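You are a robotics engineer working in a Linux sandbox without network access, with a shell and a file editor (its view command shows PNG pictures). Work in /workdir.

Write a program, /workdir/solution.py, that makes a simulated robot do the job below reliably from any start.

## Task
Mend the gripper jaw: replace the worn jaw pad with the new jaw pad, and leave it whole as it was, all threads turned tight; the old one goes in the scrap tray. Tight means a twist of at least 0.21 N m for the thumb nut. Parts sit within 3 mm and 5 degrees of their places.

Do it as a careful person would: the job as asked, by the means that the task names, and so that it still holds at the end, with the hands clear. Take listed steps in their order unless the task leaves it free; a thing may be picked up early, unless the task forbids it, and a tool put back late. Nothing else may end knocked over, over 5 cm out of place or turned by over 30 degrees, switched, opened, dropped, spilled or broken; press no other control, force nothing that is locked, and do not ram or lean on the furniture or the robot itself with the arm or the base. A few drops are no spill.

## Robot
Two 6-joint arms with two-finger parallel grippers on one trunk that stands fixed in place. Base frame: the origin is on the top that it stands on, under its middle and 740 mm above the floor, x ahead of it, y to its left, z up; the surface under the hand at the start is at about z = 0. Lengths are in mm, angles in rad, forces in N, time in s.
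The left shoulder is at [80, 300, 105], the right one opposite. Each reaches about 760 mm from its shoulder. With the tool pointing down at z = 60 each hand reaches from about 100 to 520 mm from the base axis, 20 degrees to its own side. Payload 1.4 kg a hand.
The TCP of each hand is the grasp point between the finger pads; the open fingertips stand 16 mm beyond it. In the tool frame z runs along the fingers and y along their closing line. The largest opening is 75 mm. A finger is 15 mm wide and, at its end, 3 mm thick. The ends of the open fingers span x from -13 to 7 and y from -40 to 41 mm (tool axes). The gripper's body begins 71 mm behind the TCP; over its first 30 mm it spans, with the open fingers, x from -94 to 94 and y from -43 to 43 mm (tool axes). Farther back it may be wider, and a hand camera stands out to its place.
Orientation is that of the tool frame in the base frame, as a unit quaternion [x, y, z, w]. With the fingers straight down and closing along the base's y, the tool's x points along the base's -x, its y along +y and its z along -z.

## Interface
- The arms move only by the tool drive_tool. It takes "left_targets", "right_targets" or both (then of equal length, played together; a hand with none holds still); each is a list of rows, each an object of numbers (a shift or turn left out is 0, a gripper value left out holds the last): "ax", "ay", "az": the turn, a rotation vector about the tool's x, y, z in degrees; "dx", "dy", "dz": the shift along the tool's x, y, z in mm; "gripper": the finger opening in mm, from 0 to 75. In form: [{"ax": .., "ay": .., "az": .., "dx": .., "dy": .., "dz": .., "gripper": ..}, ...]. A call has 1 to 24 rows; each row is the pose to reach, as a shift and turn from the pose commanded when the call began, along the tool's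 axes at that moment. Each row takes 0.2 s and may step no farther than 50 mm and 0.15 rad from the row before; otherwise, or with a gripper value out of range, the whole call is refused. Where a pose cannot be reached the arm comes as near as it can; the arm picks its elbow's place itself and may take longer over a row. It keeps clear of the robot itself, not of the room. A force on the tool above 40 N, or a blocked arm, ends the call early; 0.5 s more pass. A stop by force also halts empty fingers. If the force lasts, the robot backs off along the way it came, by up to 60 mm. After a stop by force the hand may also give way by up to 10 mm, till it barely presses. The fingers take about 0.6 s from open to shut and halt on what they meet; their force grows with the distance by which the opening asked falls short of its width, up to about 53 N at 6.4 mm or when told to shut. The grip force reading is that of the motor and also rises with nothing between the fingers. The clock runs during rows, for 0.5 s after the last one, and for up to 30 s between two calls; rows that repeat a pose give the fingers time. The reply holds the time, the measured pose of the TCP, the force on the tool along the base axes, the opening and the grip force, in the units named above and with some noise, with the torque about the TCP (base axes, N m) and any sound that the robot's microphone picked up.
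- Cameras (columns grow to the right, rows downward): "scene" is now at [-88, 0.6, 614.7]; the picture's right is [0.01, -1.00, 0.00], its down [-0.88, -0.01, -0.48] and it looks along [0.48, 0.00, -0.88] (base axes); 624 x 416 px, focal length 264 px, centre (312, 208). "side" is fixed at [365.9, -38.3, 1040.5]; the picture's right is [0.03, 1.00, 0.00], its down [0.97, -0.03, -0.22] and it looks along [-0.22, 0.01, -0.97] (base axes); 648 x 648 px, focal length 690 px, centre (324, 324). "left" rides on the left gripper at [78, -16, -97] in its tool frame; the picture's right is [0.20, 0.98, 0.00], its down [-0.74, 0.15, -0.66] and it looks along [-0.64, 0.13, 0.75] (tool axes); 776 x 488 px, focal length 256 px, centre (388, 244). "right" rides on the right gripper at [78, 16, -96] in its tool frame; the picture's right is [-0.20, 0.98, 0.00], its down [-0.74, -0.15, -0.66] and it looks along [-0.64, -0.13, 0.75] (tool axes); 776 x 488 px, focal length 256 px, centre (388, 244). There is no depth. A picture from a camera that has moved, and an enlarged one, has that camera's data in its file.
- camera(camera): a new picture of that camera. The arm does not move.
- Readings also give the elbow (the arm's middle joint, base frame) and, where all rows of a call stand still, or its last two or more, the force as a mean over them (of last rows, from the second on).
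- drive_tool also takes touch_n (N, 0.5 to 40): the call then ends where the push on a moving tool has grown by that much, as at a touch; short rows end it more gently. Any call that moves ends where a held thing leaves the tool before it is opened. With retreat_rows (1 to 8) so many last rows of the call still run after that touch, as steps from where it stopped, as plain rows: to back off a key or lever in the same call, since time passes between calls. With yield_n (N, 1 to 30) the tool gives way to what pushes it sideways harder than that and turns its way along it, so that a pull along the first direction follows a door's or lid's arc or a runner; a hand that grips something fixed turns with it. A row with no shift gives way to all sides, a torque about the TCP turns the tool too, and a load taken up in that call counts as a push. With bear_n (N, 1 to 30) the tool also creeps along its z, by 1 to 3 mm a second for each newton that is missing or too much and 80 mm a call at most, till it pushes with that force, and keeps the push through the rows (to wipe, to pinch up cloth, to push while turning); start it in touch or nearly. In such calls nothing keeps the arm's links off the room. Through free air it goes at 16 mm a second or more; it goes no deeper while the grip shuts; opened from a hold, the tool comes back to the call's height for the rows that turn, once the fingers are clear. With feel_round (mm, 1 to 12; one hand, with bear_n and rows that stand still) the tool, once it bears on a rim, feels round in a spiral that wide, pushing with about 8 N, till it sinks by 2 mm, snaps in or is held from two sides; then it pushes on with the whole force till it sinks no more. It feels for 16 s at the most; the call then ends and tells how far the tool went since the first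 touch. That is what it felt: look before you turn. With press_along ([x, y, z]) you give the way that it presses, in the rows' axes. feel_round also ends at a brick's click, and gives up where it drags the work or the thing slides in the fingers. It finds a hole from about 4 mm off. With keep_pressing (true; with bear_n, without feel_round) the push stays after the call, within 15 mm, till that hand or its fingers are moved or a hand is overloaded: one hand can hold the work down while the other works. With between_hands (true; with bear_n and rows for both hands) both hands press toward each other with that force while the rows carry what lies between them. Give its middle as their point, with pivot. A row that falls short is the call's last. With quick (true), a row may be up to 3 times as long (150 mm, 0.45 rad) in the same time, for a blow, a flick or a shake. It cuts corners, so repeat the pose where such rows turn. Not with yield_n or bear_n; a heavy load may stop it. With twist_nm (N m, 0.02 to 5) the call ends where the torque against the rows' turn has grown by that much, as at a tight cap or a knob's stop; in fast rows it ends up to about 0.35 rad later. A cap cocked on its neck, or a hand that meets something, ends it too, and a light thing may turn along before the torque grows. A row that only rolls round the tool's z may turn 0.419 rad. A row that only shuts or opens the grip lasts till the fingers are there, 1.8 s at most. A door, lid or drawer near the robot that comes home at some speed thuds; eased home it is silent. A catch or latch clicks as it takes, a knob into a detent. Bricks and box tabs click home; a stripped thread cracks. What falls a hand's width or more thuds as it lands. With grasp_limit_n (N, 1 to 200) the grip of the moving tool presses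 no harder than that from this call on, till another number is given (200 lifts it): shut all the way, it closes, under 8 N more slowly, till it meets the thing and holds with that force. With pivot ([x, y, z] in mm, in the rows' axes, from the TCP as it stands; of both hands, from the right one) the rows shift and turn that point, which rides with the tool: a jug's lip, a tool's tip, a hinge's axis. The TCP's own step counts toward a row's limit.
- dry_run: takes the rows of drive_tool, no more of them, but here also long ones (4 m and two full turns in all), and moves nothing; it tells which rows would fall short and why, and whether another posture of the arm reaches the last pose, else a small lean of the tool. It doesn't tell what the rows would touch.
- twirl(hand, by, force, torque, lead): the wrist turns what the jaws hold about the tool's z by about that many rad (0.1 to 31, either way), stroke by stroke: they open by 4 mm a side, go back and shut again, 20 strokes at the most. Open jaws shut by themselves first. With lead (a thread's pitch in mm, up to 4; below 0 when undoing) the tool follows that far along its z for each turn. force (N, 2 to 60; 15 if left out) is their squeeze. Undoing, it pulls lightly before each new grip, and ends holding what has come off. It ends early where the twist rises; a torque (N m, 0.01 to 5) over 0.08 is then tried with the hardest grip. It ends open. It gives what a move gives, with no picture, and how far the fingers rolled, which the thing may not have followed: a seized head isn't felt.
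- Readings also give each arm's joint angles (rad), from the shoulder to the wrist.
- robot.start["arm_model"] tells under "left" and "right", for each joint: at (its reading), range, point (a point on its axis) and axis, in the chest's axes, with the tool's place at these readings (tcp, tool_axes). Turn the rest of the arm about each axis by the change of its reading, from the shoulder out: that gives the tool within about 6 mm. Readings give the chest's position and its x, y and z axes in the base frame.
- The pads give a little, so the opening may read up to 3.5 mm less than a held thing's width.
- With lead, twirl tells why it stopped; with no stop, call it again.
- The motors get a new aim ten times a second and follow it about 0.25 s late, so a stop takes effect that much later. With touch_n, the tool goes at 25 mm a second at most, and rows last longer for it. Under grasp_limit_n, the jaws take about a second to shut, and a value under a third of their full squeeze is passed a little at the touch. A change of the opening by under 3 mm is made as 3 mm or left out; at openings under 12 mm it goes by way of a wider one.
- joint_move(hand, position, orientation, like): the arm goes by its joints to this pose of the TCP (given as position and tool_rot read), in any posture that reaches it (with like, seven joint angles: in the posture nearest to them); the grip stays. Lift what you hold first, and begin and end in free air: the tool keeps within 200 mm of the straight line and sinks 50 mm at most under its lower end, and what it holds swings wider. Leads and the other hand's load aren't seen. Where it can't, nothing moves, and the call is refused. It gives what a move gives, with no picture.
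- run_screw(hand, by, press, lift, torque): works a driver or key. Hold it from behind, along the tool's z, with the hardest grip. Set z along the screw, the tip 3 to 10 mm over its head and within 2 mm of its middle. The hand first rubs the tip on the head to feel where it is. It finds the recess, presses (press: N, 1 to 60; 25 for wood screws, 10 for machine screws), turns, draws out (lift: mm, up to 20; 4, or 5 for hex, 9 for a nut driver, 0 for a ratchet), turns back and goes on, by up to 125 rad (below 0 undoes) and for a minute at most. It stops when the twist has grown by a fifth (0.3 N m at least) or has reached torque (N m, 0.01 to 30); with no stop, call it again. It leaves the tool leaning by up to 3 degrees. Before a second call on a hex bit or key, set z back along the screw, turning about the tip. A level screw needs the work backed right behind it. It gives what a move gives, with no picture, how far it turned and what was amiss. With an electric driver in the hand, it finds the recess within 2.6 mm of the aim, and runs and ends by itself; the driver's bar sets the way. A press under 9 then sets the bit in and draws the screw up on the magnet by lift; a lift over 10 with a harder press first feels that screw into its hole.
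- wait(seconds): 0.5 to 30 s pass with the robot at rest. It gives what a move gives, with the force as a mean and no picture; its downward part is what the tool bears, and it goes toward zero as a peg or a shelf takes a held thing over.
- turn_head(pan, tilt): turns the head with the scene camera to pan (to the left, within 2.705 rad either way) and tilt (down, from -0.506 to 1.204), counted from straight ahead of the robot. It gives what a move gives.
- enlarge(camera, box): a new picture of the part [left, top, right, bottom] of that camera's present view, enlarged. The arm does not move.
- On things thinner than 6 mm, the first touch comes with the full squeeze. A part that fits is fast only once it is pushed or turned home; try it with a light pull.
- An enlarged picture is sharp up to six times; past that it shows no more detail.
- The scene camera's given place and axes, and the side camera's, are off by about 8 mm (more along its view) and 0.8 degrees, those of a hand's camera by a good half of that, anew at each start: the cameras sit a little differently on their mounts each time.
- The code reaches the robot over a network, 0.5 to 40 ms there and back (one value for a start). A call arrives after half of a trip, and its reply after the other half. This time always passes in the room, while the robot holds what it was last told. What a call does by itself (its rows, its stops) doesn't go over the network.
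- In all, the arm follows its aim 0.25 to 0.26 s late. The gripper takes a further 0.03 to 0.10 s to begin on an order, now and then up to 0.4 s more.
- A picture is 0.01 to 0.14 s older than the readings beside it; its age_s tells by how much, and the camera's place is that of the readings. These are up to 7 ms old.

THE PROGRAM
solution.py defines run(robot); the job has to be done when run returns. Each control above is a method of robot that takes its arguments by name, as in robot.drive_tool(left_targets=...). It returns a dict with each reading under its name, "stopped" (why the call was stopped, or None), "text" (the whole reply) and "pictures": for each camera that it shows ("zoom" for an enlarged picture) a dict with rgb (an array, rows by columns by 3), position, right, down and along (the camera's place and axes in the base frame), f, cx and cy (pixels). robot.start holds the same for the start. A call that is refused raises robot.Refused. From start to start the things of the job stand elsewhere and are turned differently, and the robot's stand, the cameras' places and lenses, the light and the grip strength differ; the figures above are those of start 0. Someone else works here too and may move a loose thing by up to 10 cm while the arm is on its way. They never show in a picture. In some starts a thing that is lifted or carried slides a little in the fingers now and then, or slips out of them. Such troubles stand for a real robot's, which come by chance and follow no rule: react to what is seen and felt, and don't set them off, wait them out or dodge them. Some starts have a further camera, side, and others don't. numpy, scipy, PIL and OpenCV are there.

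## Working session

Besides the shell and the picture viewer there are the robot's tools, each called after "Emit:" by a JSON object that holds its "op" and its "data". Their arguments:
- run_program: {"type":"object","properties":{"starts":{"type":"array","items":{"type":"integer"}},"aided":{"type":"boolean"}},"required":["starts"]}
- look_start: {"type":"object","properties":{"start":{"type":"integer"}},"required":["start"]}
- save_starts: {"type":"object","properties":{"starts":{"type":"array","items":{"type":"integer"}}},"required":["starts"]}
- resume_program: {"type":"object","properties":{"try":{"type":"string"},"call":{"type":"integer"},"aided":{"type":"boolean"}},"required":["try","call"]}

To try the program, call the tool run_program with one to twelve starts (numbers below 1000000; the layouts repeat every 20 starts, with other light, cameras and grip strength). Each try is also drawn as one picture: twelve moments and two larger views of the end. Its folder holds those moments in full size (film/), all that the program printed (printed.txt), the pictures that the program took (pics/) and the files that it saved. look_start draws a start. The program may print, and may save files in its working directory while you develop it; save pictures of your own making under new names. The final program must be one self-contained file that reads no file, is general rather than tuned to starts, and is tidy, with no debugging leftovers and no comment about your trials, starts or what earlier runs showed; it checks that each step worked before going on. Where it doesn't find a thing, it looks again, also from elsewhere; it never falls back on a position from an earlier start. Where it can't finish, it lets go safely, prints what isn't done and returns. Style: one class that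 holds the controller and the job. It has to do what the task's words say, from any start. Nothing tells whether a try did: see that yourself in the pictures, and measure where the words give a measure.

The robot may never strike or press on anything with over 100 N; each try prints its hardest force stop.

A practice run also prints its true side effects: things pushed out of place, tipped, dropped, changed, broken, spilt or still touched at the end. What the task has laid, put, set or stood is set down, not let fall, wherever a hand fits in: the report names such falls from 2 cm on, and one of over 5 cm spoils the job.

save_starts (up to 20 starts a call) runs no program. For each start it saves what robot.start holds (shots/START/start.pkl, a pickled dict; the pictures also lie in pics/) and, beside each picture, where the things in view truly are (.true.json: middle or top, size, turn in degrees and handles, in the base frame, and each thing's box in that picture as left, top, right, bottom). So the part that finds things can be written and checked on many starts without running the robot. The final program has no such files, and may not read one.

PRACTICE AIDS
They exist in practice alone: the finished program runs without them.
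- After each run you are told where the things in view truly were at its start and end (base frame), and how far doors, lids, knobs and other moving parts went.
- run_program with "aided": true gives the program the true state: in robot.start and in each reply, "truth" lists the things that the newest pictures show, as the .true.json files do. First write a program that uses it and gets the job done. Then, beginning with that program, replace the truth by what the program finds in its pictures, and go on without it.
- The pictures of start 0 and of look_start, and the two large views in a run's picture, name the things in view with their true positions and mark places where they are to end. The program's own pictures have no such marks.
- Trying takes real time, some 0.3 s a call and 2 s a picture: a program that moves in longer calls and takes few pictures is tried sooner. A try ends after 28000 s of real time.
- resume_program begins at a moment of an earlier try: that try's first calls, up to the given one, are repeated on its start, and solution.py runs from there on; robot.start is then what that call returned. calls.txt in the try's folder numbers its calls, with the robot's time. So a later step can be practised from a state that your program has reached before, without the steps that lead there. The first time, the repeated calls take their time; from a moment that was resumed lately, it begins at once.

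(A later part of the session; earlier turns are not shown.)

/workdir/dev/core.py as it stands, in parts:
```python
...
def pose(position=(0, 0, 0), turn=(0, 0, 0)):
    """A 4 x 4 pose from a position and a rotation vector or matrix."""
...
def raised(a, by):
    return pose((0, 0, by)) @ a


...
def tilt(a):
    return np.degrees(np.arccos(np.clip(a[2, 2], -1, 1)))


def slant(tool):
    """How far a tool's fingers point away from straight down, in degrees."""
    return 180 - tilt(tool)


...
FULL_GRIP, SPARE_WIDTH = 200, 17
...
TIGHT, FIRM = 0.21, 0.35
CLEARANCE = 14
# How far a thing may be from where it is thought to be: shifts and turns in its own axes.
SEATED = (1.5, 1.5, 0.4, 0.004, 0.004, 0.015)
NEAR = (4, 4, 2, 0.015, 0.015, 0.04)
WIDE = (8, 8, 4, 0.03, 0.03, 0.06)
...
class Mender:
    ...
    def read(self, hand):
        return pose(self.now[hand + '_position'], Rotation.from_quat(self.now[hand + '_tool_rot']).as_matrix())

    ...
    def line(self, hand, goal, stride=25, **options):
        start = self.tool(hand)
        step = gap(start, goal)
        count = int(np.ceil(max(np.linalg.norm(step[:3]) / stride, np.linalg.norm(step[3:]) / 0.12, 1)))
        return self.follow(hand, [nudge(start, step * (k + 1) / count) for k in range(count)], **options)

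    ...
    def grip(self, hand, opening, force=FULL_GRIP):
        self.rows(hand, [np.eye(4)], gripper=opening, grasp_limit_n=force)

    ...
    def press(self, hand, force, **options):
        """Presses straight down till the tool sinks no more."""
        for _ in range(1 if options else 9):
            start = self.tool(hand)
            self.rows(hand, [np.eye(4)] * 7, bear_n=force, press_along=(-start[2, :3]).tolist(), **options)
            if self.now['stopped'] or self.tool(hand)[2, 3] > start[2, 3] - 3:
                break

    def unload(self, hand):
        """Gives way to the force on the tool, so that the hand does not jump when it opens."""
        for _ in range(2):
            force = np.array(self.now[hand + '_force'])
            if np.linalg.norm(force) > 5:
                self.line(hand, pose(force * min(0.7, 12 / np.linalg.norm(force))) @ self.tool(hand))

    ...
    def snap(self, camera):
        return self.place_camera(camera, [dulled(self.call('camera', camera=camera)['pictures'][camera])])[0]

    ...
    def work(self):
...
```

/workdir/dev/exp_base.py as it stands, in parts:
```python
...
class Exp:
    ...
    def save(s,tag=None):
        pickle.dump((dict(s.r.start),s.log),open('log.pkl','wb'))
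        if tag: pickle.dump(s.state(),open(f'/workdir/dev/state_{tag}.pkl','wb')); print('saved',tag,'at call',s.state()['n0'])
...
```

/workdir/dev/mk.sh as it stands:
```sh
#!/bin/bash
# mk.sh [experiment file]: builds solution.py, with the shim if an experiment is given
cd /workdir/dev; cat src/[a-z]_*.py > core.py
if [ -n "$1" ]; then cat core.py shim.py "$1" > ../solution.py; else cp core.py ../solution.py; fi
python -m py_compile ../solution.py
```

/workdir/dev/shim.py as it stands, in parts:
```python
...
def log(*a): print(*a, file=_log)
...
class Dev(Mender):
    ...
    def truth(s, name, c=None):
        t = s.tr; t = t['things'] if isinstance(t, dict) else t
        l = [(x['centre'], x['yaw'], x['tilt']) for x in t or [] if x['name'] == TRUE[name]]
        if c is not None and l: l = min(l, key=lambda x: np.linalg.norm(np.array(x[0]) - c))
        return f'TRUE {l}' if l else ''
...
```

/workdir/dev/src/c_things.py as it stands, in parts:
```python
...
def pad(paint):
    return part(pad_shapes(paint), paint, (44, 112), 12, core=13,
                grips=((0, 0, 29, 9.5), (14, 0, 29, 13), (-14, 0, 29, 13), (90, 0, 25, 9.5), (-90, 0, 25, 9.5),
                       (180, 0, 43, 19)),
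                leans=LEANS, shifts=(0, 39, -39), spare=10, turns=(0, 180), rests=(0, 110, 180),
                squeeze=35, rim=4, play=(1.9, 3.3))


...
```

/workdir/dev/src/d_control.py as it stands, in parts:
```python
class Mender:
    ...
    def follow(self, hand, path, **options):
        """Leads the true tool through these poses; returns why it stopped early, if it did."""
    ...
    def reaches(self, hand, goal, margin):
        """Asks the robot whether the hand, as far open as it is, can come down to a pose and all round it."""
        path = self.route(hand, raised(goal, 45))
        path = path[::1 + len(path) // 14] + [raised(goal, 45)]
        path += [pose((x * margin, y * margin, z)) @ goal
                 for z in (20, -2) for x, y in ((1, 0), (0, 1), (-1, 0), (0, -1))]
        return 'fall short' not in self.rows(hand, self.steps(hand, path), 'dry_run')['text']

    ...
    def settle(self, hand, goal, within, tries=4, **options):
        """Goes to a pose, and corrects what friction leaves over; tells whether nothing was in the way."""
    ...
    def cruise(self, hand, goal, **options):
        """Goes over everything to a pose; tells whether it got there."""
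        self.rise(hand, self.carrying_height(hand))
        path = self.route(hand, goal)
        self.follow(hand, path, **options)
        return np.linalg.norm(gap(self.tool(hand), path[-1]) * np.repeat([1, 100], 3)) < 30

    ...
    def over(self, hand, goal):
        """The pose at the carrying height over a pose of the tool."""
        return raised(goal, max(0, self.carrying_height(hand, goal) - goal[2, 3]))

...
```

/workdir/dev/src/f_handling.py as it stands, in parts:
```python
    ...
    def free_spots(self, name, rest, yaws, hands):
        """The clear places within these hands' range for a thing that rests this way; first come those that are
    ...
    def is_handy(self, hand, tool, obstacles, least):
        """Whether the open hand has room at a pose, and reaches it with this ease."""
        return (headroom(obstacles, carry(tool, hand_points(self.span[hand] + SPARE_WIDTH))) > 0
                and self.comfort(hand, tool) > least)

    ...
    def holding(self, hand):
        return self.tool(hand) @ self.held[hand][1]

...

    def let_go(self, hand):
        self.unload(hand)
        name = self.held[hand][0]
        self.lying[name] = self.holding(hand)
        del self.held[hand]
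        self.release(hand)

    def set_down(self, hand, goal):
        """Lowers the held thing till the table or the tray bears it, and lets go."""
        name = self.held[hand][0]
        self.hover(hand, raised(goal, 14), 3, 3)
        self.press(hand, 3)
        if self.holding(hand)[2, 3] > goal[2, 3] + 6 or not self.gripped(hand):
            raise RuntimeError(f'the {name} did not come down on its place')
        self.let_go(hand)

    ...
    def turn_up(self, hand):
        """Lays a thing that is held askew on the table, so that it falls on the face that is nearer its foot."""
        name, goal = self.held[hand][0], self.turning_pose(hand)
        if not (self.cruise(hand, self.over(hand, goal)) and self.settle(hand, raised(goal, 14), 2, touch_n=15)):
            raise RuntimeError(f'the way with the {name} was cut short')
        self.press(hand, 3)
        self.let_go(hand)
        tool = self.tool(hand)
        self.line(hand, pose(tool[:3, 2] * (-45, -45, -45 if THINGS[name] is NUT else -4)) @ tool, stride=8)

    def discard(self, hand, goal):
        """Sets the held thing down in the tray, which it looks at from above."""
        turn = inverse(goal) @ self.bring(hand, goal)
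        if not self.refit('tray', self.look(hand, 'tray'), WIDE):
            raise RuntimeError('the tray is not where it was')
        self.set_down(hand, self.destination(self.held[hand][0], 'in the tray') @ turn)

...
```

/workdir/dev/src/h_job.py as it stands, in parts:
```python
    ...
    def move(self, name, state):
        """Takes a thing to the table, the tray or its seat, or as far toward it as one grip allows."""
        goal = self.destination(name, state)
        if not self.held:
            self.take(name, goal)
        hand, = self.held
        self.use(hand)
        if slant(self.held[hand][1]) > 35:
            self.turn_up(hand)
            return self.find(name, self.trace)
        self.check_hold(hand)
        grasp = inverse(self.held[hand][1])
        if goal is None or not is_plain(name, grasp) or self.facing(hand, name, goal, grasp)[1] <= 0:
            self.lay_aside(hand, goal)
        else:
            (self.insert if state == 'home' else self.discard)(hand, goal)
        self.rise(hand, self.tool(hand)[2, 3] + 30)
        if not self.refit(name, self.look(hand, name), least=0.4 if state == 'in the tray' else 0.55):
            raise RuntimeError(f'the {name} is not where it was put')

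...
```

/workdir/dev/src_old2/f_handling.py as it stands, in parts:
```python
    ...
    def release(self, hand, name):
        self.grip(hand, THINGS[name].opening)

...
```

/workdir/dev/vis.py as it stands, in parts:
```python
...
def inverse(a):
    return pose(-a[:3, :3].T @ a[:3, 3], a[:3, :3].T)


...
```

```bash
cd /workdir/runs/038_start313; grep -B6 -A1 -E '>>>>  released' log.txt | cut -c1-260; python - <<'E'
from PIL import Image
ims=[Image.open(f'pics/{n}.png').convert('RGB') for n in ('489_right','493_right','496_right','499_right')]
W=Image.new('RGB',(776*2,488*2))
for i,m in enumerate(ims): W.paste(m,((i%2)*776,(i//2)*488))
W.save('/tmp/a.png')
E
```

```text
440 t672 line<settle<turn_up r x3 {'touch_n': 15} at [127.51  -2.7   44.33] yaw -180 sl 54 F [0.3, -1.8, 0.3] M [-0.07, 0.05, 0.0] w 41.8 
>>>>  hover [127.51  -2.7   44.33] sl 54 TRUE [([152.0, 12.0, 28.0], 0.0, 125)]
443 t674 press<turn_up<move r x7 {'bear_n': 3, 'press_along': [0.002086485749655324, -0.8073842375586581, 0.5900223212040717]} at [128.33  -0.39  36.4 ] yaw -179 sl 55 F [0.3, -1.7, 3.7] M [-0.08, -0.01, 0.0] w 41.8 
444 t676 press<turn_up<move r x7 {'bear_n': 3, 'press_along': [0.003335411768811, -0.8170550518218985, 0.5765500128528721]} at [129.77   2.14  36.25] yaw -179 sl 56 F [-1.0, -1.5, 3.4] M [-0.1, 0.03, -0.05] w 41.8 
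>>>>  pressed [129.77   2.14  36.25] sl 56 TRUE [([154.0, 17.0, 20.0], 0.0, 123)]
447 t678 grip<release<let_go r x1 {'grasp_limit_n': 200, 'g': 60} at [129.98   5.65  43.56] yaw -179 sl 58 F [0.0, -0.8, 0.1] M [0.1, 0.05, 0.05] w 59.6 
>>>>  released [129.98   5.65  43.56] sl 58 TRUE [([154.0, 34.0, 13.0], 0.0, 180)]
450 t678 line<turn_up<move r x2  at [132.5   -3.3   43.51] yaw -179 sl 58 F [0.3, 3.4, 1.0] M [0.05, -0.03, -0.03] w 59.6 
--
504 t751 line<settle<turn_up l x3 {'touch_n': 15} at [153.22 -17.11  41.01] yaw -8 sl 59 F [-0.8, 0.0, 1.5] M [0.03, -0.1, 0.09] w 41.8 
>>>>  hover [153.22 -17.11  41.01] sl 59 TRUE [([170.0, -34.0, 28.0], 1.0, 121)]
507 t753 press<turn_up<move l x7 {'bear_n': 3, 'press_along': [0.10133362489356032, -0.8489952380910888, 0.5185928867277174]} at [154.32 -22.26  34.77] yaw -8 sl 60 F [-0.2, 0.8, 2.2] M [0.12, 0.03, 0.04] w 41.8 
508 t755 press<turn_up<move l x7 {'bear_n': 3, 'press_along': [0.08864229302996832, -0.8627635652221844, 0.49777663104197123]} at [155.31 -26.1   35.11] yaw -9 sl 62 F [-1.3, 4.2, 0.7] M [0.07, 0.05, 0.04] w 41.8 
>>>>  pressed [155.31 -26.1   35.11] sl 62 TRUE [([174.0, -43.0, 21.0], 0.0, 118)]
511 t756 grip<release<let_go l x1 {'grasp_limit_n': 200, 'g': 60} at [153.94 -29.88  42.29] yaw -10 sl 63 F [-1.7, 4.5, 3.7] M [0.24, 0.07, 0.1] w 59.6 
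>>>>  released [153.94 -29.88  42.29] sl 63 TRUE [([174.0, -61.0, 13.0], 0.0, 180)]
514 t757 line<turn_up<move l x2  at [156.73 -20.42  42.99] yaw -10 sl 63 F [-0.4, -3.4, 0.6] M [-0.02, 0.04, 0.05] w 59.6 
--
562 t824 line<settle<turn_up l x1 {'touch_n': 15} at [311.33 162.79  41.27] yaw 150 sl 54 F [-1.7, -0.5, -0.8] M [-0.01, 0.01, -0.01] w 41.8 
>>>>  hover [311.33 162.79  41.27] sl 54 TRUE [([324.0, 149.0, 33.0], -31.0, 125)]
565 t826 press<turn_up<move l x7 {'bear_n': 3, 'press_along': [-0.019750194363695104, 0.8106883221224069, 0.5851447463636263]} at [314.43 161.68  27.47] yaw 150 sl 54 F [0.5, 0.5, 1.3] M [0.11, -0.09, -0.1] w 41.8 
566 t828 press<turn_up<move l x7 {'bear_n': 3, 'press_along': [-0.011247980142577546, 0.810942400779775, 0.5850178677273431]} at [314.41 161.16  27.03] yaw 150 sl 54 F [0.6, 1.5, 4.0] M [0.1, -0.09, -0.03] w 41.8 
>>>>  pressed [314.41 161.16  27.03] sl 54 TRUE [([328.0, 148.0, 20.0], -31.0, 125)]
569 t829 grip<release<let_go l x1 {'grasp_limit_n': 200, 'g': 60} at [313.05 157.4   34.38] yaw 151 sl 56 F [2.0, 0.8, 5.3] M [0.13, 0.0, -0.08] w 59.6 
>>>>  released [313.05 157.4   34.38] sl 56 TRUE [([320.0, 135.0, 13.0], -30.0, 180)]
572 t830 line<turn_up<move l x2  at [315.02 161.25  34.33] yaw 151 sl 57 F [-1.1, -2.4, 2.3] M [-0.05, -0.06, -0.07] w 59.6 
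```

View /tmp/a.png

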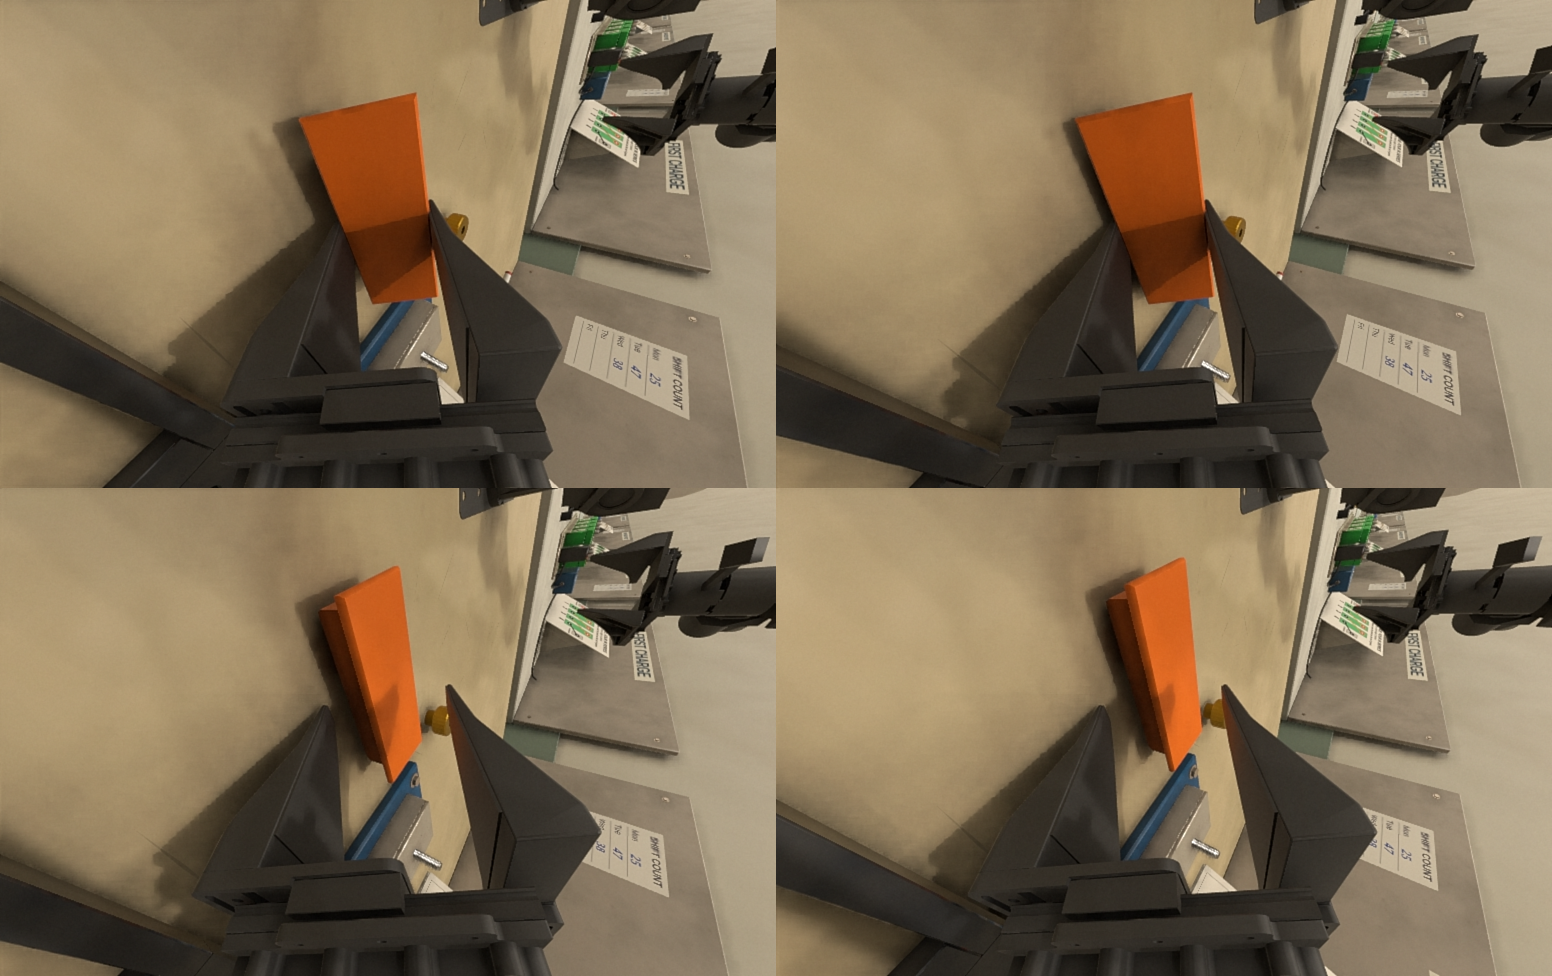

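```bash
cd /workdir/dev; python - <<'E'
s=open('src/f_handling.py').read()
s=s.replace("""    def let_go(self, hand):
        self.unload(hand)
        name = self.held[hand][0]
        self.lying[name] = self.holding(hand)
        del self.held[hand]
        self.release(hand)
""","""    def let_go(self, hand, spare=SPARE_WIDTH):
        self.unload(hand)
        name = self.held[hand][0]
        self.lying[name] = self.holding(hand)
        del self.held[hand]
        self.grip(hand, self.span[hand] + spare)
""")
s=s.replace('''        """Lays a thing that is held askew on the table, so that it falls on the face that is nearer its foot."""
''','''        """Lays a thing that is held askew on the table, so that it falls on the face that is nearer its foot.

        One that could roll back on its head is kept from that by fingers that barely open."""
''')
s=s.replace("""        self.press(hand, 3)
        self.let_go(hand)
        tool = self.tool(hand)
        self.line(hand, pose(tool[:3, 2] * (-45""","""        self.press(hand, 3)
        self.let_go(hand, 4 if 'pad' in name and tilt(self.holding(hand)) > 90 else SPARE_WIDTH)
        tool = self.tool(hand)
        self.line(hand, pose(tool[:3, 2] * (-45""")
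open('src/f_handling.py','w').write(s)
E
cat > x21.py <<'E'
class X(Dev):
    def survey(s): pass
    def tell(s, tag):
        s.snap('scene'); h = s.active; log('>>>> ', tag, s.tool(h)[:3, 3], f'sl {slant(s.tool(h)):.0f}', s.truth('new pad'))
    def let_go(s, hand, spare=17):
        s.tell('pressed'); super().let_go(hand, spare); s.tell(f'released {spare}')
    def turn_up(s, hand):
        super().turn_up(hand); s.tell('retreated')
    def insert(s, hand, goal): raise TimeoutError
def run(robot):
    s = X(robot, '/workdir/runs/036_start313/state_416.pkl'); s.drops = {}; s.rolled = 0; s.limit = 1100
    try: s.work()
    except TimeoutError: log('TIME LIMIT')
    except Exception: log(traceback.format_exc()); raise
E
./mk.sh x21.py
```

```text
(no output)
```

Emit:
{"op": "resume_program", "data": {"try": "036_start313", "call": 416, "aided": true}}

```text
start 313: the program ran to its end; ended at 940 s after 215 calls; force stops 0; side effects: jaw pad is still touched; picture: runs/039_start313/film.png
truly, at the start (base frame, mm): new jaw pad middle [135.0, 64.0, 13.0], turned 10.0 degrees; clamp frame middle [300.0, -80.0, 38.0], turned -90.0 degrees; thumb nut middle [300.0, 10.0, 55.0], turned -90.0 degrees; thumb nut middle [300.0, -170.0, 55.0], turned -90.0 degrees; worn jaw pad middle [300.0, -80.0, 42.0], turned -90.0 degrees; jaw scrap top [310.0, -370.0, 4.0], turned -90.0 degrees; scrap tray middle [310.0, -370.0, 18.0], turned -90.0 degrees; leaflet middle [580.0, -153.0, 133.0], turned -97.0 degrees; marker pen middle [670.0, 390.0, 9.0], turned -75.0 degrees; folding rule middle [670.0, -560.0, 17.0], turned -97.0 degrees
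truly, at the end (base frame, mm): new jaw pad middle [326.0, 181.0, 82.0], turned -119.0 degrees; clamp frame middle [126.0, -120.0, 5.0], turned 179.0 degrees; thumb nut middle [240.0, 115.0, 12.0], turned 121.0 degrees; thumb nut middle [205.0, -182.0, 12.0], turned -64.0 degrees; worn jaw pad middle [310.0, -371.0, 17.0], turned 90.0 degrees; jaw scrap top [310.0, -370.0, 4.0], turned -90.0 degrees; scrap tray middle [310.0, -370.0, 18.0], turned -90.0 degrees; marker pen middle [670.0, 390.0, 9.0], turned -75.0 degrees; leaflet middle [580.0, -153.0, 133.0], turned -97.0 degrees
```

```bash
cd /workdir/runs/039_start313; grep -E '>>>>|!!!!|####' log.txt | cut -c1-220
```

```text
#### move new pad home at call 416
>>>> grasp new pad right margin 10 span 43 at [ 0.  0. -6.] slant 180 tool slant 2 z [-0.03 -0.02 -1.  ] ease 0.35
>>>> turn_up new pad grasp slant 179
>>>>  pressed [162.49   3.45  35.21] sl 57 TRUE [([184.0, 18.0, 20.0], -180.0, 122)]
>>>>  released 4 [162.56   4.34  37.96] sl 57 TRUE [([185.0, 34.0, 13.0], 180.0, 180)]
>>>>  retreated [161.77 -34.27  35.82] sl 56 TRUE [([185.0, 34.0, 13.0], 180.0, 180)]
>>>> examine [464] new pad True guess [171.  36.] centre [167.2   36.11  11.36] tilt 180 yaw 90 TRUE ([185.0, 34.0, 13.0], 180.0, 180)
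#### move new pad home at call 464
>>>> grasp new pad right margin 10 span 43 at [-0.  0. -6.] slant 180 tool slant 0 z [ 0. -0. -1.] ease 0.35
>>>> turn_up new pad grasp slant 180
>>>>  pressed [130.01 139.32  33.99] sl 56 TRUE [([151.0, 156.0, 18.0], -180.0, 124)]
>>>>  released 4 [129.98 141.14  37.68] sl 57 TRUE [([151.0, 173.0, 13.0], -179.0, 180)]
>>>>  retreated [131.31 104.52  35.92] sl 57 TRUE [([151.0, 173.0, 13.0], -179.0, 180)]
>>>> examine [517] new pad True guess [138. 177.] centre [132.53 174.36  10.98] tilt 180 yaw 91 TRUE ([151.0, 173.0, 13.0], -179.0, 180)
#### move new pad home at call 517
>>>> grasp new pad left margin 10 span 43 at [-0.    6.5  -4.85] slant 160 tool slant 20 z [-0.34 -0.   -0.94] ease 0.12
>>>> turn_up new pad grasp slant 160
>>>>  pressed [308.78 183.79  33.03] sl 45 TRUE [([339.0, 174.0, 18.0], -91.0, 140)]
>>>>  released 4 [312.21 183.39  35.08] sl 46 TRUE [([344.0, 174.0, 17.0], -91.0, 156)]
>>>>  retreated [282.14 198.11  37.26] sl 45 TRUE [([327.0, 176.0, 19.0], -91.0, 104)]
>>>> examine [560] new pad True guess [312. 183.] centre [311.37 178.33  17.37] tilt 110 yaw 179 TRUE ([330.0, 175.0, 17.0], -91.0, 112)
#### move new pad home at call 560
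>>>> grasp new pad left margin 10 span 25 at [-9.36  1.65 13.  ] slant 90 tool slant 22 z [-0.34 -0.17 -0.92] ease 0.35
>>>> turn_up new pad grasp slant 89
>>>>  pressed [317.1  176.23  32.11] sl 58 TRUE [([343.0, 170.0, 21.0], -121.0, 31)]
>>>>  released 17 [319.32 175.71  35.6 ] sl 59 TRUE [([341.0, 171.0, 21.0], -121.0, 25)]
>>>>  retreated [292.52 203.81  34.66] sl 57 TRUE [([331.0, 179.0, 14.0], -120.0, 3)]
>>>> examine [609] new pad True guess [309. 183.] centre [311.83 182.46  13.38] tilt 0 yaw -29 TRUE ([330.0, 179.0, 13.0], -119.0, 0)
#### move new pad home at call 609
>>>> grasp new pad left margin 10 span 29 at [ 0.   -3.25 21.93] slant 20 tool slant 20 z [ 0.17  0.3  -0.94] ease 0.35
```

```bash
cd /workdir/dev; sed -i 's/(180, 0, 43, 19))/(180, 0, 43, 13))/' src/c_things.py; sed -i "s/self.let_go(hand, 4 if 'pad'/self.let_go(hand, 3 if 'pad'/" src/f_handling.py; ./mk.sh x21.py
cd /workdir/runs; for k in 345 300 319 311; do echo == $k; grep -E '>>>>|!!!!|####' 036_start$k/log.txt | grep -v -E 'review|anchor' | cut -c1-170 | head -40; done
```

```text
== 345
#### move left nut on the table at call 41
#### move right nut on the table at call 158
#### move frame on the table at call 279
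>>>> grasp frame left margin 10 span 52 at [-0.  0. 19.] slant 0 tool slant 0 z [ 0.  0. -1.] ease 0.36
#### move worn pad in the tray at call 318
>>>> grasp worn pad right margin 10 span 29 at [ 0.   -2.   24.33] slant 10 tool slant 10 z [-0.    0.17 -0.98] ease 0.36
!!!! mishap worn pad the worn pad did not come down on its place
#### mishap at call 351
#### move worn pad in the tray at call 356
!!!! mishap worn pad the worn pad did not come down on its place
#### mishap at call 369
#### move worn pad in the tray at call 375
!!!! mishap worn pad the worn pad is not where it was put
#### mishap at call 394
>>>> examine [413] worn pad True guess [ 258. -222.] centre [ 255.23 -223.9    18.06] tilt 1 yaw 1 TRUE ([264.0, -219.0, 17.0], -89.0, 0)
#### move new pad home at call 421
>>>> grasp new pad left margin 10 span 29 at [-2.96 -4.45 24.85] slant 24 tool slant 24 z [ 0.4  -0.1  -0.91] ease 0.03
!!!! mishap new pad the new pad lies too near the robot for this grip
#### mishap at call 463
>>>> examine [484] new pad True guess [ 60. 156.] centre [ 61.97 159.05  13.57] tilt 0 yaw -70 TRUE ([72.0, 165.0, 13.0], -160.0, 0)
#### move new pad home at call 492
>>>> grasp new pad left margin 10 span 29 at [ 2.96 -4.45 24.85] slant 24 tool slant 24 z [ 0.24  0.33 -0.91] ease 0.08
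!!!! mishap new pad the new pad lies too near the robot for this grip
#### mishap at call 518
>>>> examine [539] new pad True guess [ 60. 156.] centre [ 61.87 158.99  13.93] tilt 0 yaw -70 TRUE ([72.0, 165.0, 13.0], -160.0, 0)
#### move new pad home at call 547
>>>> grasp new pad left margin 10 span 29 at [ -0.  -39.   22.5] slant 0 tool slant 0 z [ 0.   -0.01 -1.  ] ease 0.17
#### move new pad home at call 622
>>>> grasp new pad left margin 10 span 29 at [-0.   -1.65 22.36] slant 10 tool slant 9 z [-0.14 -0.08 -0.99] ease 0.36
#### move frame home at call 666
>>>> grasp frame left margin 10 span 52 at [-0.  0. 19.] slant 0 tool slant 0 z [-0.01 -0.   -1.  ] ease 0.36
!!!! mishap frame the way with the frame was cut short
#### mishap at call 688
>>>> examine [709] frame True guess [162.  33.] centre [159.33  32.12   4.53] tilt 0 yaw 1 TRUE ([168.0, 38.0, 5.0], -89.0, 0)
#### move frame home at call 717
>>>> grasp frame right margin 10 span 10 at [-21.   0.  19.] slant 0 tool slant 0 z [ 0.01  0.   -1.  ] ease 0.36
#### move frame home at call 755
>>>> grasp frame left margin 10 span 52 at [-0.  0. 19.] slant 0 tool slant 1 z [ 0.01  0.01 -1.  ] ease 0.36
#### move left nut home at call 798
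>>>> grasp left nut left margin 10 span 27 at [ 0. -0. 20.] slant 0 tool slant 1 z [ 0.   -0.02 -1.  ] ease 0.35
== 300
#### move left nut on the table at call 41
#### move right nut on the table at call 159
#### move frame on the table at call 285
>>>> grasp frame right margin 10 span 52 at [ 0. -0. 19.] slant 0 tool slant 0 z [-0. -0. -1.] ease 0.34
!!!! mishap frame the frame has slipped out of the fingers
#### mishap at call 309
>>>> examine [331] frame True guess [159.   3.] centre [158.79   0.95   5.  ] tilt 0 yaw -6 TRUE ([156.0, 4.0, 5.0], -96.0, 0)
#### move worn pad in the tray at call 339
>>>> grasp worn pad right margin 10 span 29 at [ 0.  -0.  22.5] slant 0 tool slant 0 z [-0. -0. -1.] ease 0.34
#### move new pad home at call 377
>>>> grasp new pad left margin 10 span 29 at [-0.    1.65 22.36] slant 10 tool slant 10 z [ 0.1  -0.14 -0.98] ease 0.36
!!!! mishap new pad TEST ROLLED DROP
#### mishap at call 400
>>>> examine [417] new pad True guess [255. 264.] centre [250.61 264.9   16.27] tilt 113 yaw -106 TRUE ([247.0, 269.0, 17.0], -16.0, 112)
#### move new pad home at call 425
>>>> grasp new pad left margin 10 span 25 at [ 9.5  0.  13. ] slant 90 tool slant 23 z [ 0.11  0.38 -0.92] ease 0.31
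>>>> turn_up new pad grasp slant 90
>>>> examine [466] new pad True guess [204. 207.] centre [205.52 209.37  12.3 ] tilt 1 yaw 56 TRUE ([202.0, 213.0, 13.0], -34.0, 0)
#### move new pad home at call 466
>>>> grasp new pad right margin 10 span 29 at [-3.1  -2.26 25.42] slant 17 tool slant 18 z [-0.    0.31 -0.95] ease 0.35
!!!! mishap new pad TEST ROLLED DROP
#### mishap at call 495
>>>> examine [516] new pad True guess [217. 129.] centre [246.59 181.46  11.47] tilt 180 yaw -86 TRUE ([243.0, 184.0, 13.0], 4.0, 180)
#### move new pad home at call 524
>>>> grasp new pad left margin 10 span 43 at [ 0.  0. -6.] slant 180 tool slant 0 z [ 0. -0. -1.] ease 0.36
>>>> turn_up new pad grasp slant 179
>>>> examine [564] new pad True guess [357. 333.] centre [353.23 332.41  11.32] tilt 180 yaw -151 TRUE ([350.0, 333.0, 13.0], -61.0, 180)
#### move new pad home at call 564
>>>> grasp new pad left margin 10 span 43 at [-0.  0. -6.] slant 180 tool slant 0 z [-0. -0. -1.] ease 0.25
>>>> turn_up new pad grasp slant 179
>>>> examine [604] new pad True guess [360. 333.] centre [354.19 330.42  12.43] tilt 179 yaw 30 TRUE ([351.0, 332.0, 13.0], 120.0, 180)
#### move new pad home at call 604
>>>> grasp new pad left margin 10 span 43 at [-0.  0. -6.] slant 180 tool slant 1 z [-0.01  0.01 -1.  ] ease 0.35
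>>>> turn_up new pad grasp slant 180
>>>> examine [647] new pad True guess [360. 336.] centre [357.15 329.74  11.52] tilt 179 yaw 30 TRUE ([352.0, 332.0, 13.0], 120.0, 180)
#### move new pad home at call 647
>>>> grasp new pad left margin 10 span 43 at [ 0.   -3.3  -5.71] slant 170 tool slant 10 z [ 0.09 -0.14 -0.99] ease 0.34
>>>> turn_up new pad grasp slant 170
>>>> examine [687] new pad True guess [246. 192.] centre [241.85 190.49  15.95] tilt 111 yaw -88 TRUE ([238.0, 194.0, 17.0], 3.0, 112)
#### move new pad home at call 687
== 319
#### move left nut on the table at call 41
#### move right nut on the table at call 156
#### move frame on the table at call 281
>>>> grasp frame right margin 10 span 52 at [ 0. -0. 19.] slant 0 tool slant 0 z [-0.  0. -1.] ease 0.36
#### move worn pad in the tray at call 319
>>>> grasp worn pad right margin 10 span 29 at [ 0.  -0.  22.5] slant 0 tool slant 0 z [-0.  0. -1.] ease 0.36
#### move new pad home at call 357
>>>> grasp new pad left margin 10 span 29 at [-0.    1.65 22.36] slant 10 tool slant 10 z [ 0.12 -0.13 -0.98] ease 0.36
!!!! mishap new pad TEST ROLLED DROP
#### mishap at call 379
>>>> examine [398] new pad True guess [251. 116.] centre [366.71 133.81  18.02] tilt 1 yaw -2 TRUE ([354.0, 133.0, 21.0], 87.0, 23)
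#### move new pad home at call 406
>>>> grasp new pad left margin 10 span 29 at [-5.56  0.   35.32] slant 14 tool slant 14 z [ 0.25 -0.02 -0.97] ease 0.35
!!!! mishap new pad TEST ROLLED DROP
#### mishap at call 430
>>>> examine [451] new pad True guess [369. 108.] centre [369.08 106.38  14.84] tilt 1 yaw -6 TRUE ([361.0, 105.0, 15.0], 85.0, 7)
#### move new pad home at call 459
>>>> grasp new pad left margin 10 span 29 at [-5.56  0.   35.32] slant 14 tool slant 15 z [ 0.25 -0.03 -0.97] ease 0.35
!!!! mishap new pad there is no room to lay the new pad aside
#### mishap at call 584
#### move new pad home at call 591
!!!! mishap new pad there is no room to lay the new pad aside
#### mishap at call 687
#### move new pad home at call 695
#### move new pad home at call 718
>>>> grasp new pad left margin 10 span 29 at [-0.    5.4  23.15] slant 28 tool slant 28 z [ 0.01 -0.47 -0.88] ease 0.36
#### move new pad home at call 754
>>>> grasp new pad right margin 10 span 29 at [ 0.   -1.65 22.36] slant 10 tool slant 11 z [-0.    0.19 -0.98] ease 0.36
#### move frame home at call 845
>>>> grasp frame right margin 10 span 52 at [ 0. -0. 19.] slant 0 tool slant 0 z [-0.  0. -1.] ease 0.36
#### move left nut home at call 885
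>>>> grasp left nut left margin 10 span 27 at [-0.  0. 20.] slant 0 tool slant 1 z [-0.   -0.02 -1.  ] ease 0.36
#### move right nut home at call 929
>>>> grasp right nut right margin 10 span 27 at [ 0.  0. 20.] slant 0 tool slant 0 z [ 0.  0. -1.] ease 0.36
== 311
#### move left nut on the table at call 41
#### move right nut on the table at call 162
#### move frame on the table at call 284
>>>> grasp frame right margin 10 span 52 at [ 0. -0. 19.] slant 0 tool slant 0 z [-0. -0. -1.] ease 0.36
#### move worn pad in the tray at call 324
>>>> grasp worn pad right margin 10 span 29 at [ 0.  -0.  22.5] slant 0 tool slant 0 z [-0. -0. -1.] ease 0.36
#### move new pad home at call 360
>>>> grasp new pad left margin 10 span 29 at [-0.   0.  22.5] slant 0 tool slant 0 z [ 0. -0. -1.] ease 0.23
!!!! mishap new pad TEST ROLLED DROP
#### mishap at call 387
>>>> examine [409] new pad True guess [156.  99.] centre [152.98  98.15  16.81] tilt 111 yaw 96 TRUE ([150.0, 96.0, 17.0], 5.0, 112)
#### move new pad home at call 417
>>>> grasp new pad left margin 10 span 25 at [ 9.5 -0.  13. ] slant 90 tool slant 21 z [ 0.04 -0.36 -0.93] ease 0.35
>>>> turn_up new pad grasp slant 90
>>>> examine [464] new pad True guess [267. 180.] centre [270.84 186.06  14.27] tilt 0 yaw 166 TRUE ([268.0, 183.0, 13.0], -104.0, 0)
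#### move new pad home at call 464
>>>> grasp new pad left margin 10 span 29 at [ 0.   -1.65 22.36] slant 10 tool slant 10 z [-0.05 -0.16 -0.99] ease 0.35
!!!! mishap new pad TEST ROLLED DROP
#### mishap at call 488
>>>> examine [511] new pad True guess [264.  48.] centre [255.79  45.87  31.85] tilt 37 yaw -174 TRUE ([252.0, 43.0, 33.0], -84.0, 36)
#### move new pad home at call 519
>>>> grasp new pad left margin 10 span 29 at [ 2.96 -4.45 24.85] slant 24 tool slant 30 z [-0.33 -0.38 -0.86] ease 0.36
!!!! mishap new pad the new pad was stopped on its way down
#### mishap at call 557
#### move new pad home at call 566
!!!! mishap new pad the new pad was stopped on its way down
#### mishap at call 579
#### move new pad home at call 589
!!!! mishap new pad the new pad has slipped out of the fingers
#### mishap at call 593
>>>> examine [614] new pad False guess [204. -80.] centre [203.96 -79.7   13.  ] tilt 1 yaw -180 TRUE ([86.0, -58.0, 35.0], -66.0, 35)
>>>> examine [628] new pad True guess [ 93. -57.] centre [ 89.05 -56.08  35.68] tilt 36 yaw -147 TRUE ([86.0, -58.0, 35.0], -66.0, 36)
#### move new pad home at call 636
>>>> grasp new pad right margin 10 span 29 at [ 3.1  -2.26 25.42] slant 17 tool slant 19 z [-0.32 -0.07 -0.94] ease 0.22
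#### move frame home at call 679
>>>> grasp frame right margin 10 span 52 at [ 0. -0. 19.] slant 0 tool slant 0 z [-0.01  0.   -1.  ] ease 0.32
#### move left nut home at call 723
>>>> grasp left nut left margin 10 span 27 at [-0.  0. 20.] slant 0 tool slant 1 z [-0.01  0.   -1.  ] ease 0.36
#### move right nut home at call 765
>>>> grasp right nut right margin 10 span 27 at [-0.  0. 20.] slant 0 tool slant 1 z [ 0.01 -0.01 -1.  ] ease 0.35
```

Emit:
{"op": "resume_program", "data": {"try": "036_start313", "call": 416, "aided": true}}

```text
start 313: the program ran to its end; ended at 1111 s after 335 calls; force stops 0; side effects: none; picture: runs/040_start313/film.png
truly, at the start (base frame, mm): new jaw pad middle [135.0, 64.0, 13.0], turned 10.0 degrees; clamp frame middle [300.0, -80.0, 38.0], turned -90.0 degrees; thumb nut middle [300.0, 10.0, 55.0], turned -90.0 degrees; thumb nut middle [300.0, -170.0, 55.0], turned -90.0 degrees; worn jaw pad middle [300.0, -80.0, 42.0], turned -90.0 degrees; jaw scrap top [310.0, -370.0, 4.0], turned -90.0 degrees; scrap tray middle [310.0, -370.0, 18.0], turned -90.0 degrees; leaflet middle [580.0, -153.0, 133.0], turned -97.0 degrees; marker pen middle [670.0, 390.0, 9.0], turned -75.0 degrees; folding rule middle [670.0, -560.0, 17.0], turned -97.0 degrees
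truly, at the end (base frame, mm): new jaw pad middle [183.0, 29.0, 13.0], turned 178.0 degrees; clamp frame middle [126.0, -120.0, 5.0], turned 178.0 degrees; thumb nut middle [240.0, 115.0, 12.0], turned 121.0 degrees; thumb nut middle [205.0, -182.0, 12.0], turned -64.0 degrees; worn jaw pad middle [310.0, -371.0, 17.0], turned 90.0 degrees; jaw scrap top [310.0, -370.0, 4.0], turned -90.0 degrees; scrap tray middle [310.0, -370.0, 18.0], turned -90.0 degrees
```

```bash
cd /workdir/runs/040_start313; grep -E '>>>>|!!!!|####' log.txt | cut -c1-220
```

```text
#### move new pad home at call 416
>>>> grasp new pad right margin 10 span 43 at [0. 0. 0.] slant 180 tool slant 2 z [-0.03 -0.02 -1.  ] ease 0.35
>>>> turn_up new pad grasp slant 180
>>>>  pressed [163.45   7.46  36.03] sl 53 TRUE [([184.0, 18.0, 23.0], 180.0, 126)]
>>>>  released 3 [163.73   8.54  37.5 ] sl 53 TRUE [([184.0, 18.0, 23.0], 180.0, 126)]
>>>>  retreated [162.48 -28.58  36.23] sl 52 TRUE [([184.0, 18.0, 23.0], 180.0, 126)]
>>>> examine [463] new pad True guess [171.  33.] centre [167.01  32.96  11.48] tilt 180 yaw 89 TRUE ([184.0, 18.0, 23.0], 180.0, 126)
#### move new pad home at call 463
>>>> grasp new pad right margin 10 span 43 at [-0.  0.  0.] slant 180 tool slant 0 z [ 0. -0. -1.] ease 0.35
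>>>> turn_up new pad grasp slant 179
>>>>  pressed [131.33 144.55  34.2 ] sl 52 TRUE [([153.0, 154.0, 22.0], 180.0, 128)]
>>>>  released 3 [132.09 145.48  35.77] sl 53 TRUE [([153.0, 154.0, 22.0], 180.0, 128)]
>>>>  retreated [132.73 110.8   36.19] sl 53 TRUE [([153.0, 154.0, 22.0], 180.0, 128)]
>>>> examine [513] new pad True guess [138. 171.] centre [134.46 169.33  10.74] tilt 179 yaw 90 TRUE ([153.0, 154.0, 22.0], 180.0, 128)
#### move new pad home at call 513
>>>> grasp new pad left margin 10 span 43 at [-0.  0.  0.] slant 180 tool slant 1 z [ 0.01  0.01 -1.  ] ease 0.11
>>>> turn_up new pad grasp slant 180
>>>>  pressed [346.65 174.62  32.58] sl 52 TRUE [([376.0, 170.0, 23.0], -91.0, 128)]
>>>>  released 3 [344.7  175.74  34.49] sl 52 TRUE [([374.0, 171.0, 22.0], -91.0, 129)]
>>>>  retreated [308.48 178.05  34.28] sl 51 TRUE [([374.0, 171.0, 22.0], -91.0, 129)]
>>>> examine [559] new pad True guess [375. 177.] centre [369.12 174.16  11.45] tilt 179 yaw 179 TRUE ([374.0, 171.0, 22.0], -91.0, 129)
#### move new pad home at call 559
>>>> grasp new pad left margin 10 span 43 at [ 0.   -2.26  0.2 ] slant 170 tool slant 10 z [ 0.01  0.18 -0.98] ease 0.35
>>>> turn_up new pad grasp slant 170
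>>>>  pressed [326.47 154.77  33.47] sl 50 TRUE [([353.0, 147.0, 23.0], -150.0, 131)]
>>>>  released 3 [327.79 152.15  37.12] sl 51 TRUE [([359.0, 137.0, 13.0], -150.0, 180)]
>>>>  retreated [302.11 178.27  35.02] sl 49 TRUE [([359.0, 137.0, 13.0], -150.0, 180)]
>>>> examine [608] new pad True guess [348. 141.] centre [341.63 140.09  11.92] tilt 179 yaw 120 TRUE ([359.0, 137.0, 13.0], -150.0, 180)
#### move new pad home at call 608
>>>> grasp new pad left margin 10 span 43 at [ 0.   -4.45  0.78] slant 160 tool slant 20 z [ 0.29  0.18 -0.94] ease 0.29
>>>> turn_up new pad grasp slant 160
>>>>  pressed [302.5  192.27  29.12] sl 36 TRUE [([325.0, 192.0, 21.0], -91.0, 150)]
>>>>  released 3 [305.94 192.52  30.64] sl 37 TRUE [([329.0, 192.0, 13.0], -90.0, 180)]
>>>>  retreated [285.92 177.52  31.78] sl 38 TRUE [([320.0, 191.0, 13.0], -97.0, 180)]
>>>> examine [653] new pad True guess [306. 198.] centre [301.63 194.61  12.27] tilt 178 yaw 173 TRUE ([320.0, 191.0, 13.0], -97.0, 180)
#### move new pad home at call 653
>>>> grasp new pad left margin 10 span 43 at [0.   2.26 0.2 ] slant 170 tool slant 10 z [ 0.01 -0.17 -0.99] ease 0.35
>>>> turn_up new pad grasp slant 170
>>>>  pressed [159.34  -8.41  37.55] sl 58 TRUE [([181.0, -19.0, 24.0], -1.0, 123)]
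>>>>  released 3 [159.3  -10.45  40.89] sl 58 TRUE [([180.0, -33.0, 13.0], -1.0, 180)]
>>>>  retreated [151.41  28.97  38.44] sl 57 TRUE [([180.0, -33.0, 13.0], -1.0, 180)]
>>>> examine [700] new pad True guess [168. -33.] centre [162.92 -32.52  12.24] tilt 180 yaw -90 TRUE ([180.0, -33.0, 13.0], -1.0, 180)
#### move new pad home at call 700
>>>> grasp new pad right margin 10 span 43 at [0. 0. 0.] slant 180 tool slant 0 z [-0.    0.01 -1.  ] ease 0.33
>>>> turn_up new pad grasp slant 180
>>>>  pressed [162.1    7.95  30.32] sl 52 TRUE [([183.0, 16.0, 23.0], 179.0, 128)]
>>>>  released 3 [162.45  10.26  35.14] sl 53 TRUE [([183.0, 29.0, 13.0], 178.0, 180)]
>>>>  retreated [162.15 -27.33  31.24] sl 52 TRUE [([183.0, 29.0, 13.0], 178.0, 180)]
>>>> examine [751] new pad True guess [171.  30.] centre [165.5   30.98  11.93] tilt 180 yaw 89 TRUE ([183.0, 29.0, 13.0], 178.0, 180)
```

```bash
cd /workdir/dev; python - <<'E'
s=open('src/f_handling.py').read()
s=s.replace("def let_go(self, hand, spare=SPARE_WIDTH):","def let_go(self, hand):").replace("""        del self.held[hand]
        self.grip(hand, self.span[hand] + spare)
""","""        del self.held[hand]
        self.release(hand)
""")
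s=s.replace('''nearer its foot.

        One that could roll back on its head is kept from that by fingers that barely open."""
''','''nearer its foot."""
''')
s=s.replace("self.let_go(hand, 3 if 'pad' in name and tilt(self.holding(hand)) > 90 else SPARE_WIDTH)","self.let_go(hand)")
s=s.replace('''    def discard(self, hand, goal):''','''    def roll_over(self, hand):
        """Sets a pad that is held head down on the table, and rolls it over with a finger against its flange."""
        name, offset = self.held[hand]
        obstacles = self.obstacles(name)
        for spot in self.free_spots(name, pose((0, 0, 26), (0, np.pi, 0)), range(-180, 180, 30), [hand]):
            tools = [spot @ pose((ahead, 0, 0)) @ inverse(offset) for ahead, _ in ROLLING]
            if all(self.is_handy(hand, tool, obstacles, 0.15) for tool in tools) and self.reaches(hand, tools[0], 10):
                break
        else:
            raise RuntimeError(f'there is no room to roll the {name} over')
        if not (self.cruise(hand, self.over(hand, tools[0])) and self.settle(hand, raised(tools[0], 8), 2, touch_n=15)):
            raise RuntimeError(f'the way with the {name} was cut short')
        self.press(hand, 3)
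        self.let_go(hand)
        self.follow(hand, [pose(spot[:3, 0] * ahead + (0, 0, up)) @ self.tool(hand) for ahead, up in ROLLING],
                    touch_n=15)

    def discard(self, hand, goal):''')
open('src/f_handling.py','w').write(s)
s=open('src/h_job.py').read()
s=s.replace("""            self.turn_up(hand)
""","""            (self.roll_over if 'pad' in name and slant(self.held[hand][1]) > 135 else self.turn_up)(hand)
""")
open('src/h_job.py','w').write(s)
s=open('src/d_control.py').read()
s=s.replace("CLEARANCE = 14\n","CLEARANCE = 14\n# The way of the hand, ahead and up, that rolls a pad from its head onto its foot.\nROLLING = ((0, 0), (8, 0), (18, 12), (33, 20), (55, 20), (80, 20), (100, 20))\n")
open('src/d_control.py','w').write(s)
E
cat > x21.py <<'E'
class X(Dev):
    again = 4
    def survey(s): pass
    def tell(s, tag):
        s.snap('scene'); h = s.active; s.snap(h); log('>>>> ', tag, s.tool(h)[:3, 3], f'sl {slant(s.tool(h)):.0f}', s.truth('new pad'))
    def roll_over(s, hand):
        log('>>>> roll'); super().roll_over(hand); s.tell('rolled')
    def let_go(s, hand):
        s.tell('pressed'); super().let_go(hand); s.tell('released')
    def insert(s, hand, goal): raise TimeoutError
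def run(robot):
    s = X(robot, '/workdir/runs/036_start313/state_416.pkl'); s.drops = {}; s.rolled = 0; s.limit = 950
    try: s.work()
    except TimeoutError: log('TIME LIMIT')
    except Exception: log(traceback.format_exc()); raise
E
./mk.sh x21.py; grep -n "slant(self.held" src/h_job.py
```

```text
40:        if slant(self.held[hand][1]) > 35:
41:            (self.roll_over if 'pad' in name and slant(self.held[hand][1]) > 135 else self.turn_up)(hand)
```

Emit:
{"op": "resume_program", "data": {"try": "036_start313", "call": 416, "aided": true}}

```text
start 313: the program crashed; ended at 663 s after 19 calls; force stops 0; side effects: jaw pad is still touched; picture: runs/041_start313/film.png
truly, at the start (base frame, mm): new jaw pad middle [135.0, 64.0, 13.0], turned 10.0 degrees; clamp frame middle [300.0, -80.0, 38.0], turned -90.0 degrees; thumb nut middle [300.0, 10.0, 55.0], turned -90.0 degrees; thumb nut middle [300.0, -170.0, 55.0], turned -90.0 degrees; worn jaw pad middle [300.0, -80.0, 42.0], turned -90.0 degrees; jaw scrap top [310.0, -370.0, 4.0], turned -90.0 degrees; scrap tray middle [310.0, -370.0, 18.0], turned -90.0 degrees; leaflet middle [580.0, -153.0, 133.0], turned -97.0 degrees; marker pen middle [670.0, 390.0, 9.0], turned -75.0 degrees; folding rule middle [670.0, -560.0, 17.0], turned -97.0 degrees
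truly, at the end (base frame, mm): new jaw pad middle [184.0, -46.0, 79.0], turned 128.0 degrees; clamp frame middle [126.0, -120.0, 5.0], turned 179.0 degrees; thumb nut middle [240.0, 115.0, 12.0], turned 121.0 degrees; thumb nut middle [205.0, -182.0, 12.0], turned -64.0 degrees; worn jaw pad middle [310.0, -371.0, 17.0], turned 90.0 degrees; jaw scrap top [310.0, -370.0, 4.0], turned -90.0 degrees; scrap tray middle [310.0, -370.0, 18.0], turned -90.0 degrees; leaflet middle [580.0, -153.0, 133.0], turned -97.0 degrees
Traceback (most recent call last):
  File "solution.py", line 1747, in run
    try: s.work()
         ~~~~~~^^
  File "solution.py", line 1605, in work
    self.mend()
    ~~~~~~~~~^^
  File "solution.py", line 1583, in mend
    (self.turn if state in ('run down', 'snug', 'tight') else self.move)(name, state)
    ~~~~~~~~~~~~~~~~~~~~~~~~~~~~~~~~~~~~~~~~~~~~~~~~~~~~~~~~~~~~~~~~~~~~^^^^^^^^^^^^^
  File "solution.py", line 1682, in move
    s.mark(f'move {name} {state}'); return super().move(name, state)
                                           ~~~~~~~~~~~~^^^^^^^^^^^^^
  File "solution.py", line 1529, in move
    (self.roll_over if 'pad' in name and slant(self.held[hand][1]) > 135 else self.turn_up)(hand)
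    ~~~~~~~~~~~~~~~~~~~~~~~~~~~~~~~~~~~~~~~~~~~~~~~~~~~~~~~~~~~~~~~~~~~~~~~~~~~~~~~~~~~~~~~^^^^^^
  File "solution.py", line 1741, in roll_over
    log('>>>> roll'); super().roll_over(hand); s.tell('rolled')
                      ~~~~~~~~~~~~~~~~~^^^^^^
  File "solution.py", line 1350, in roll_over
    tools = [spot @ pose((ahead, 0, 0)) @ inverse(offset) for ahead, _ in ROLLING]
                                                                          ^^^^^^^
NameError: name 'ROLLING' is not defined
```

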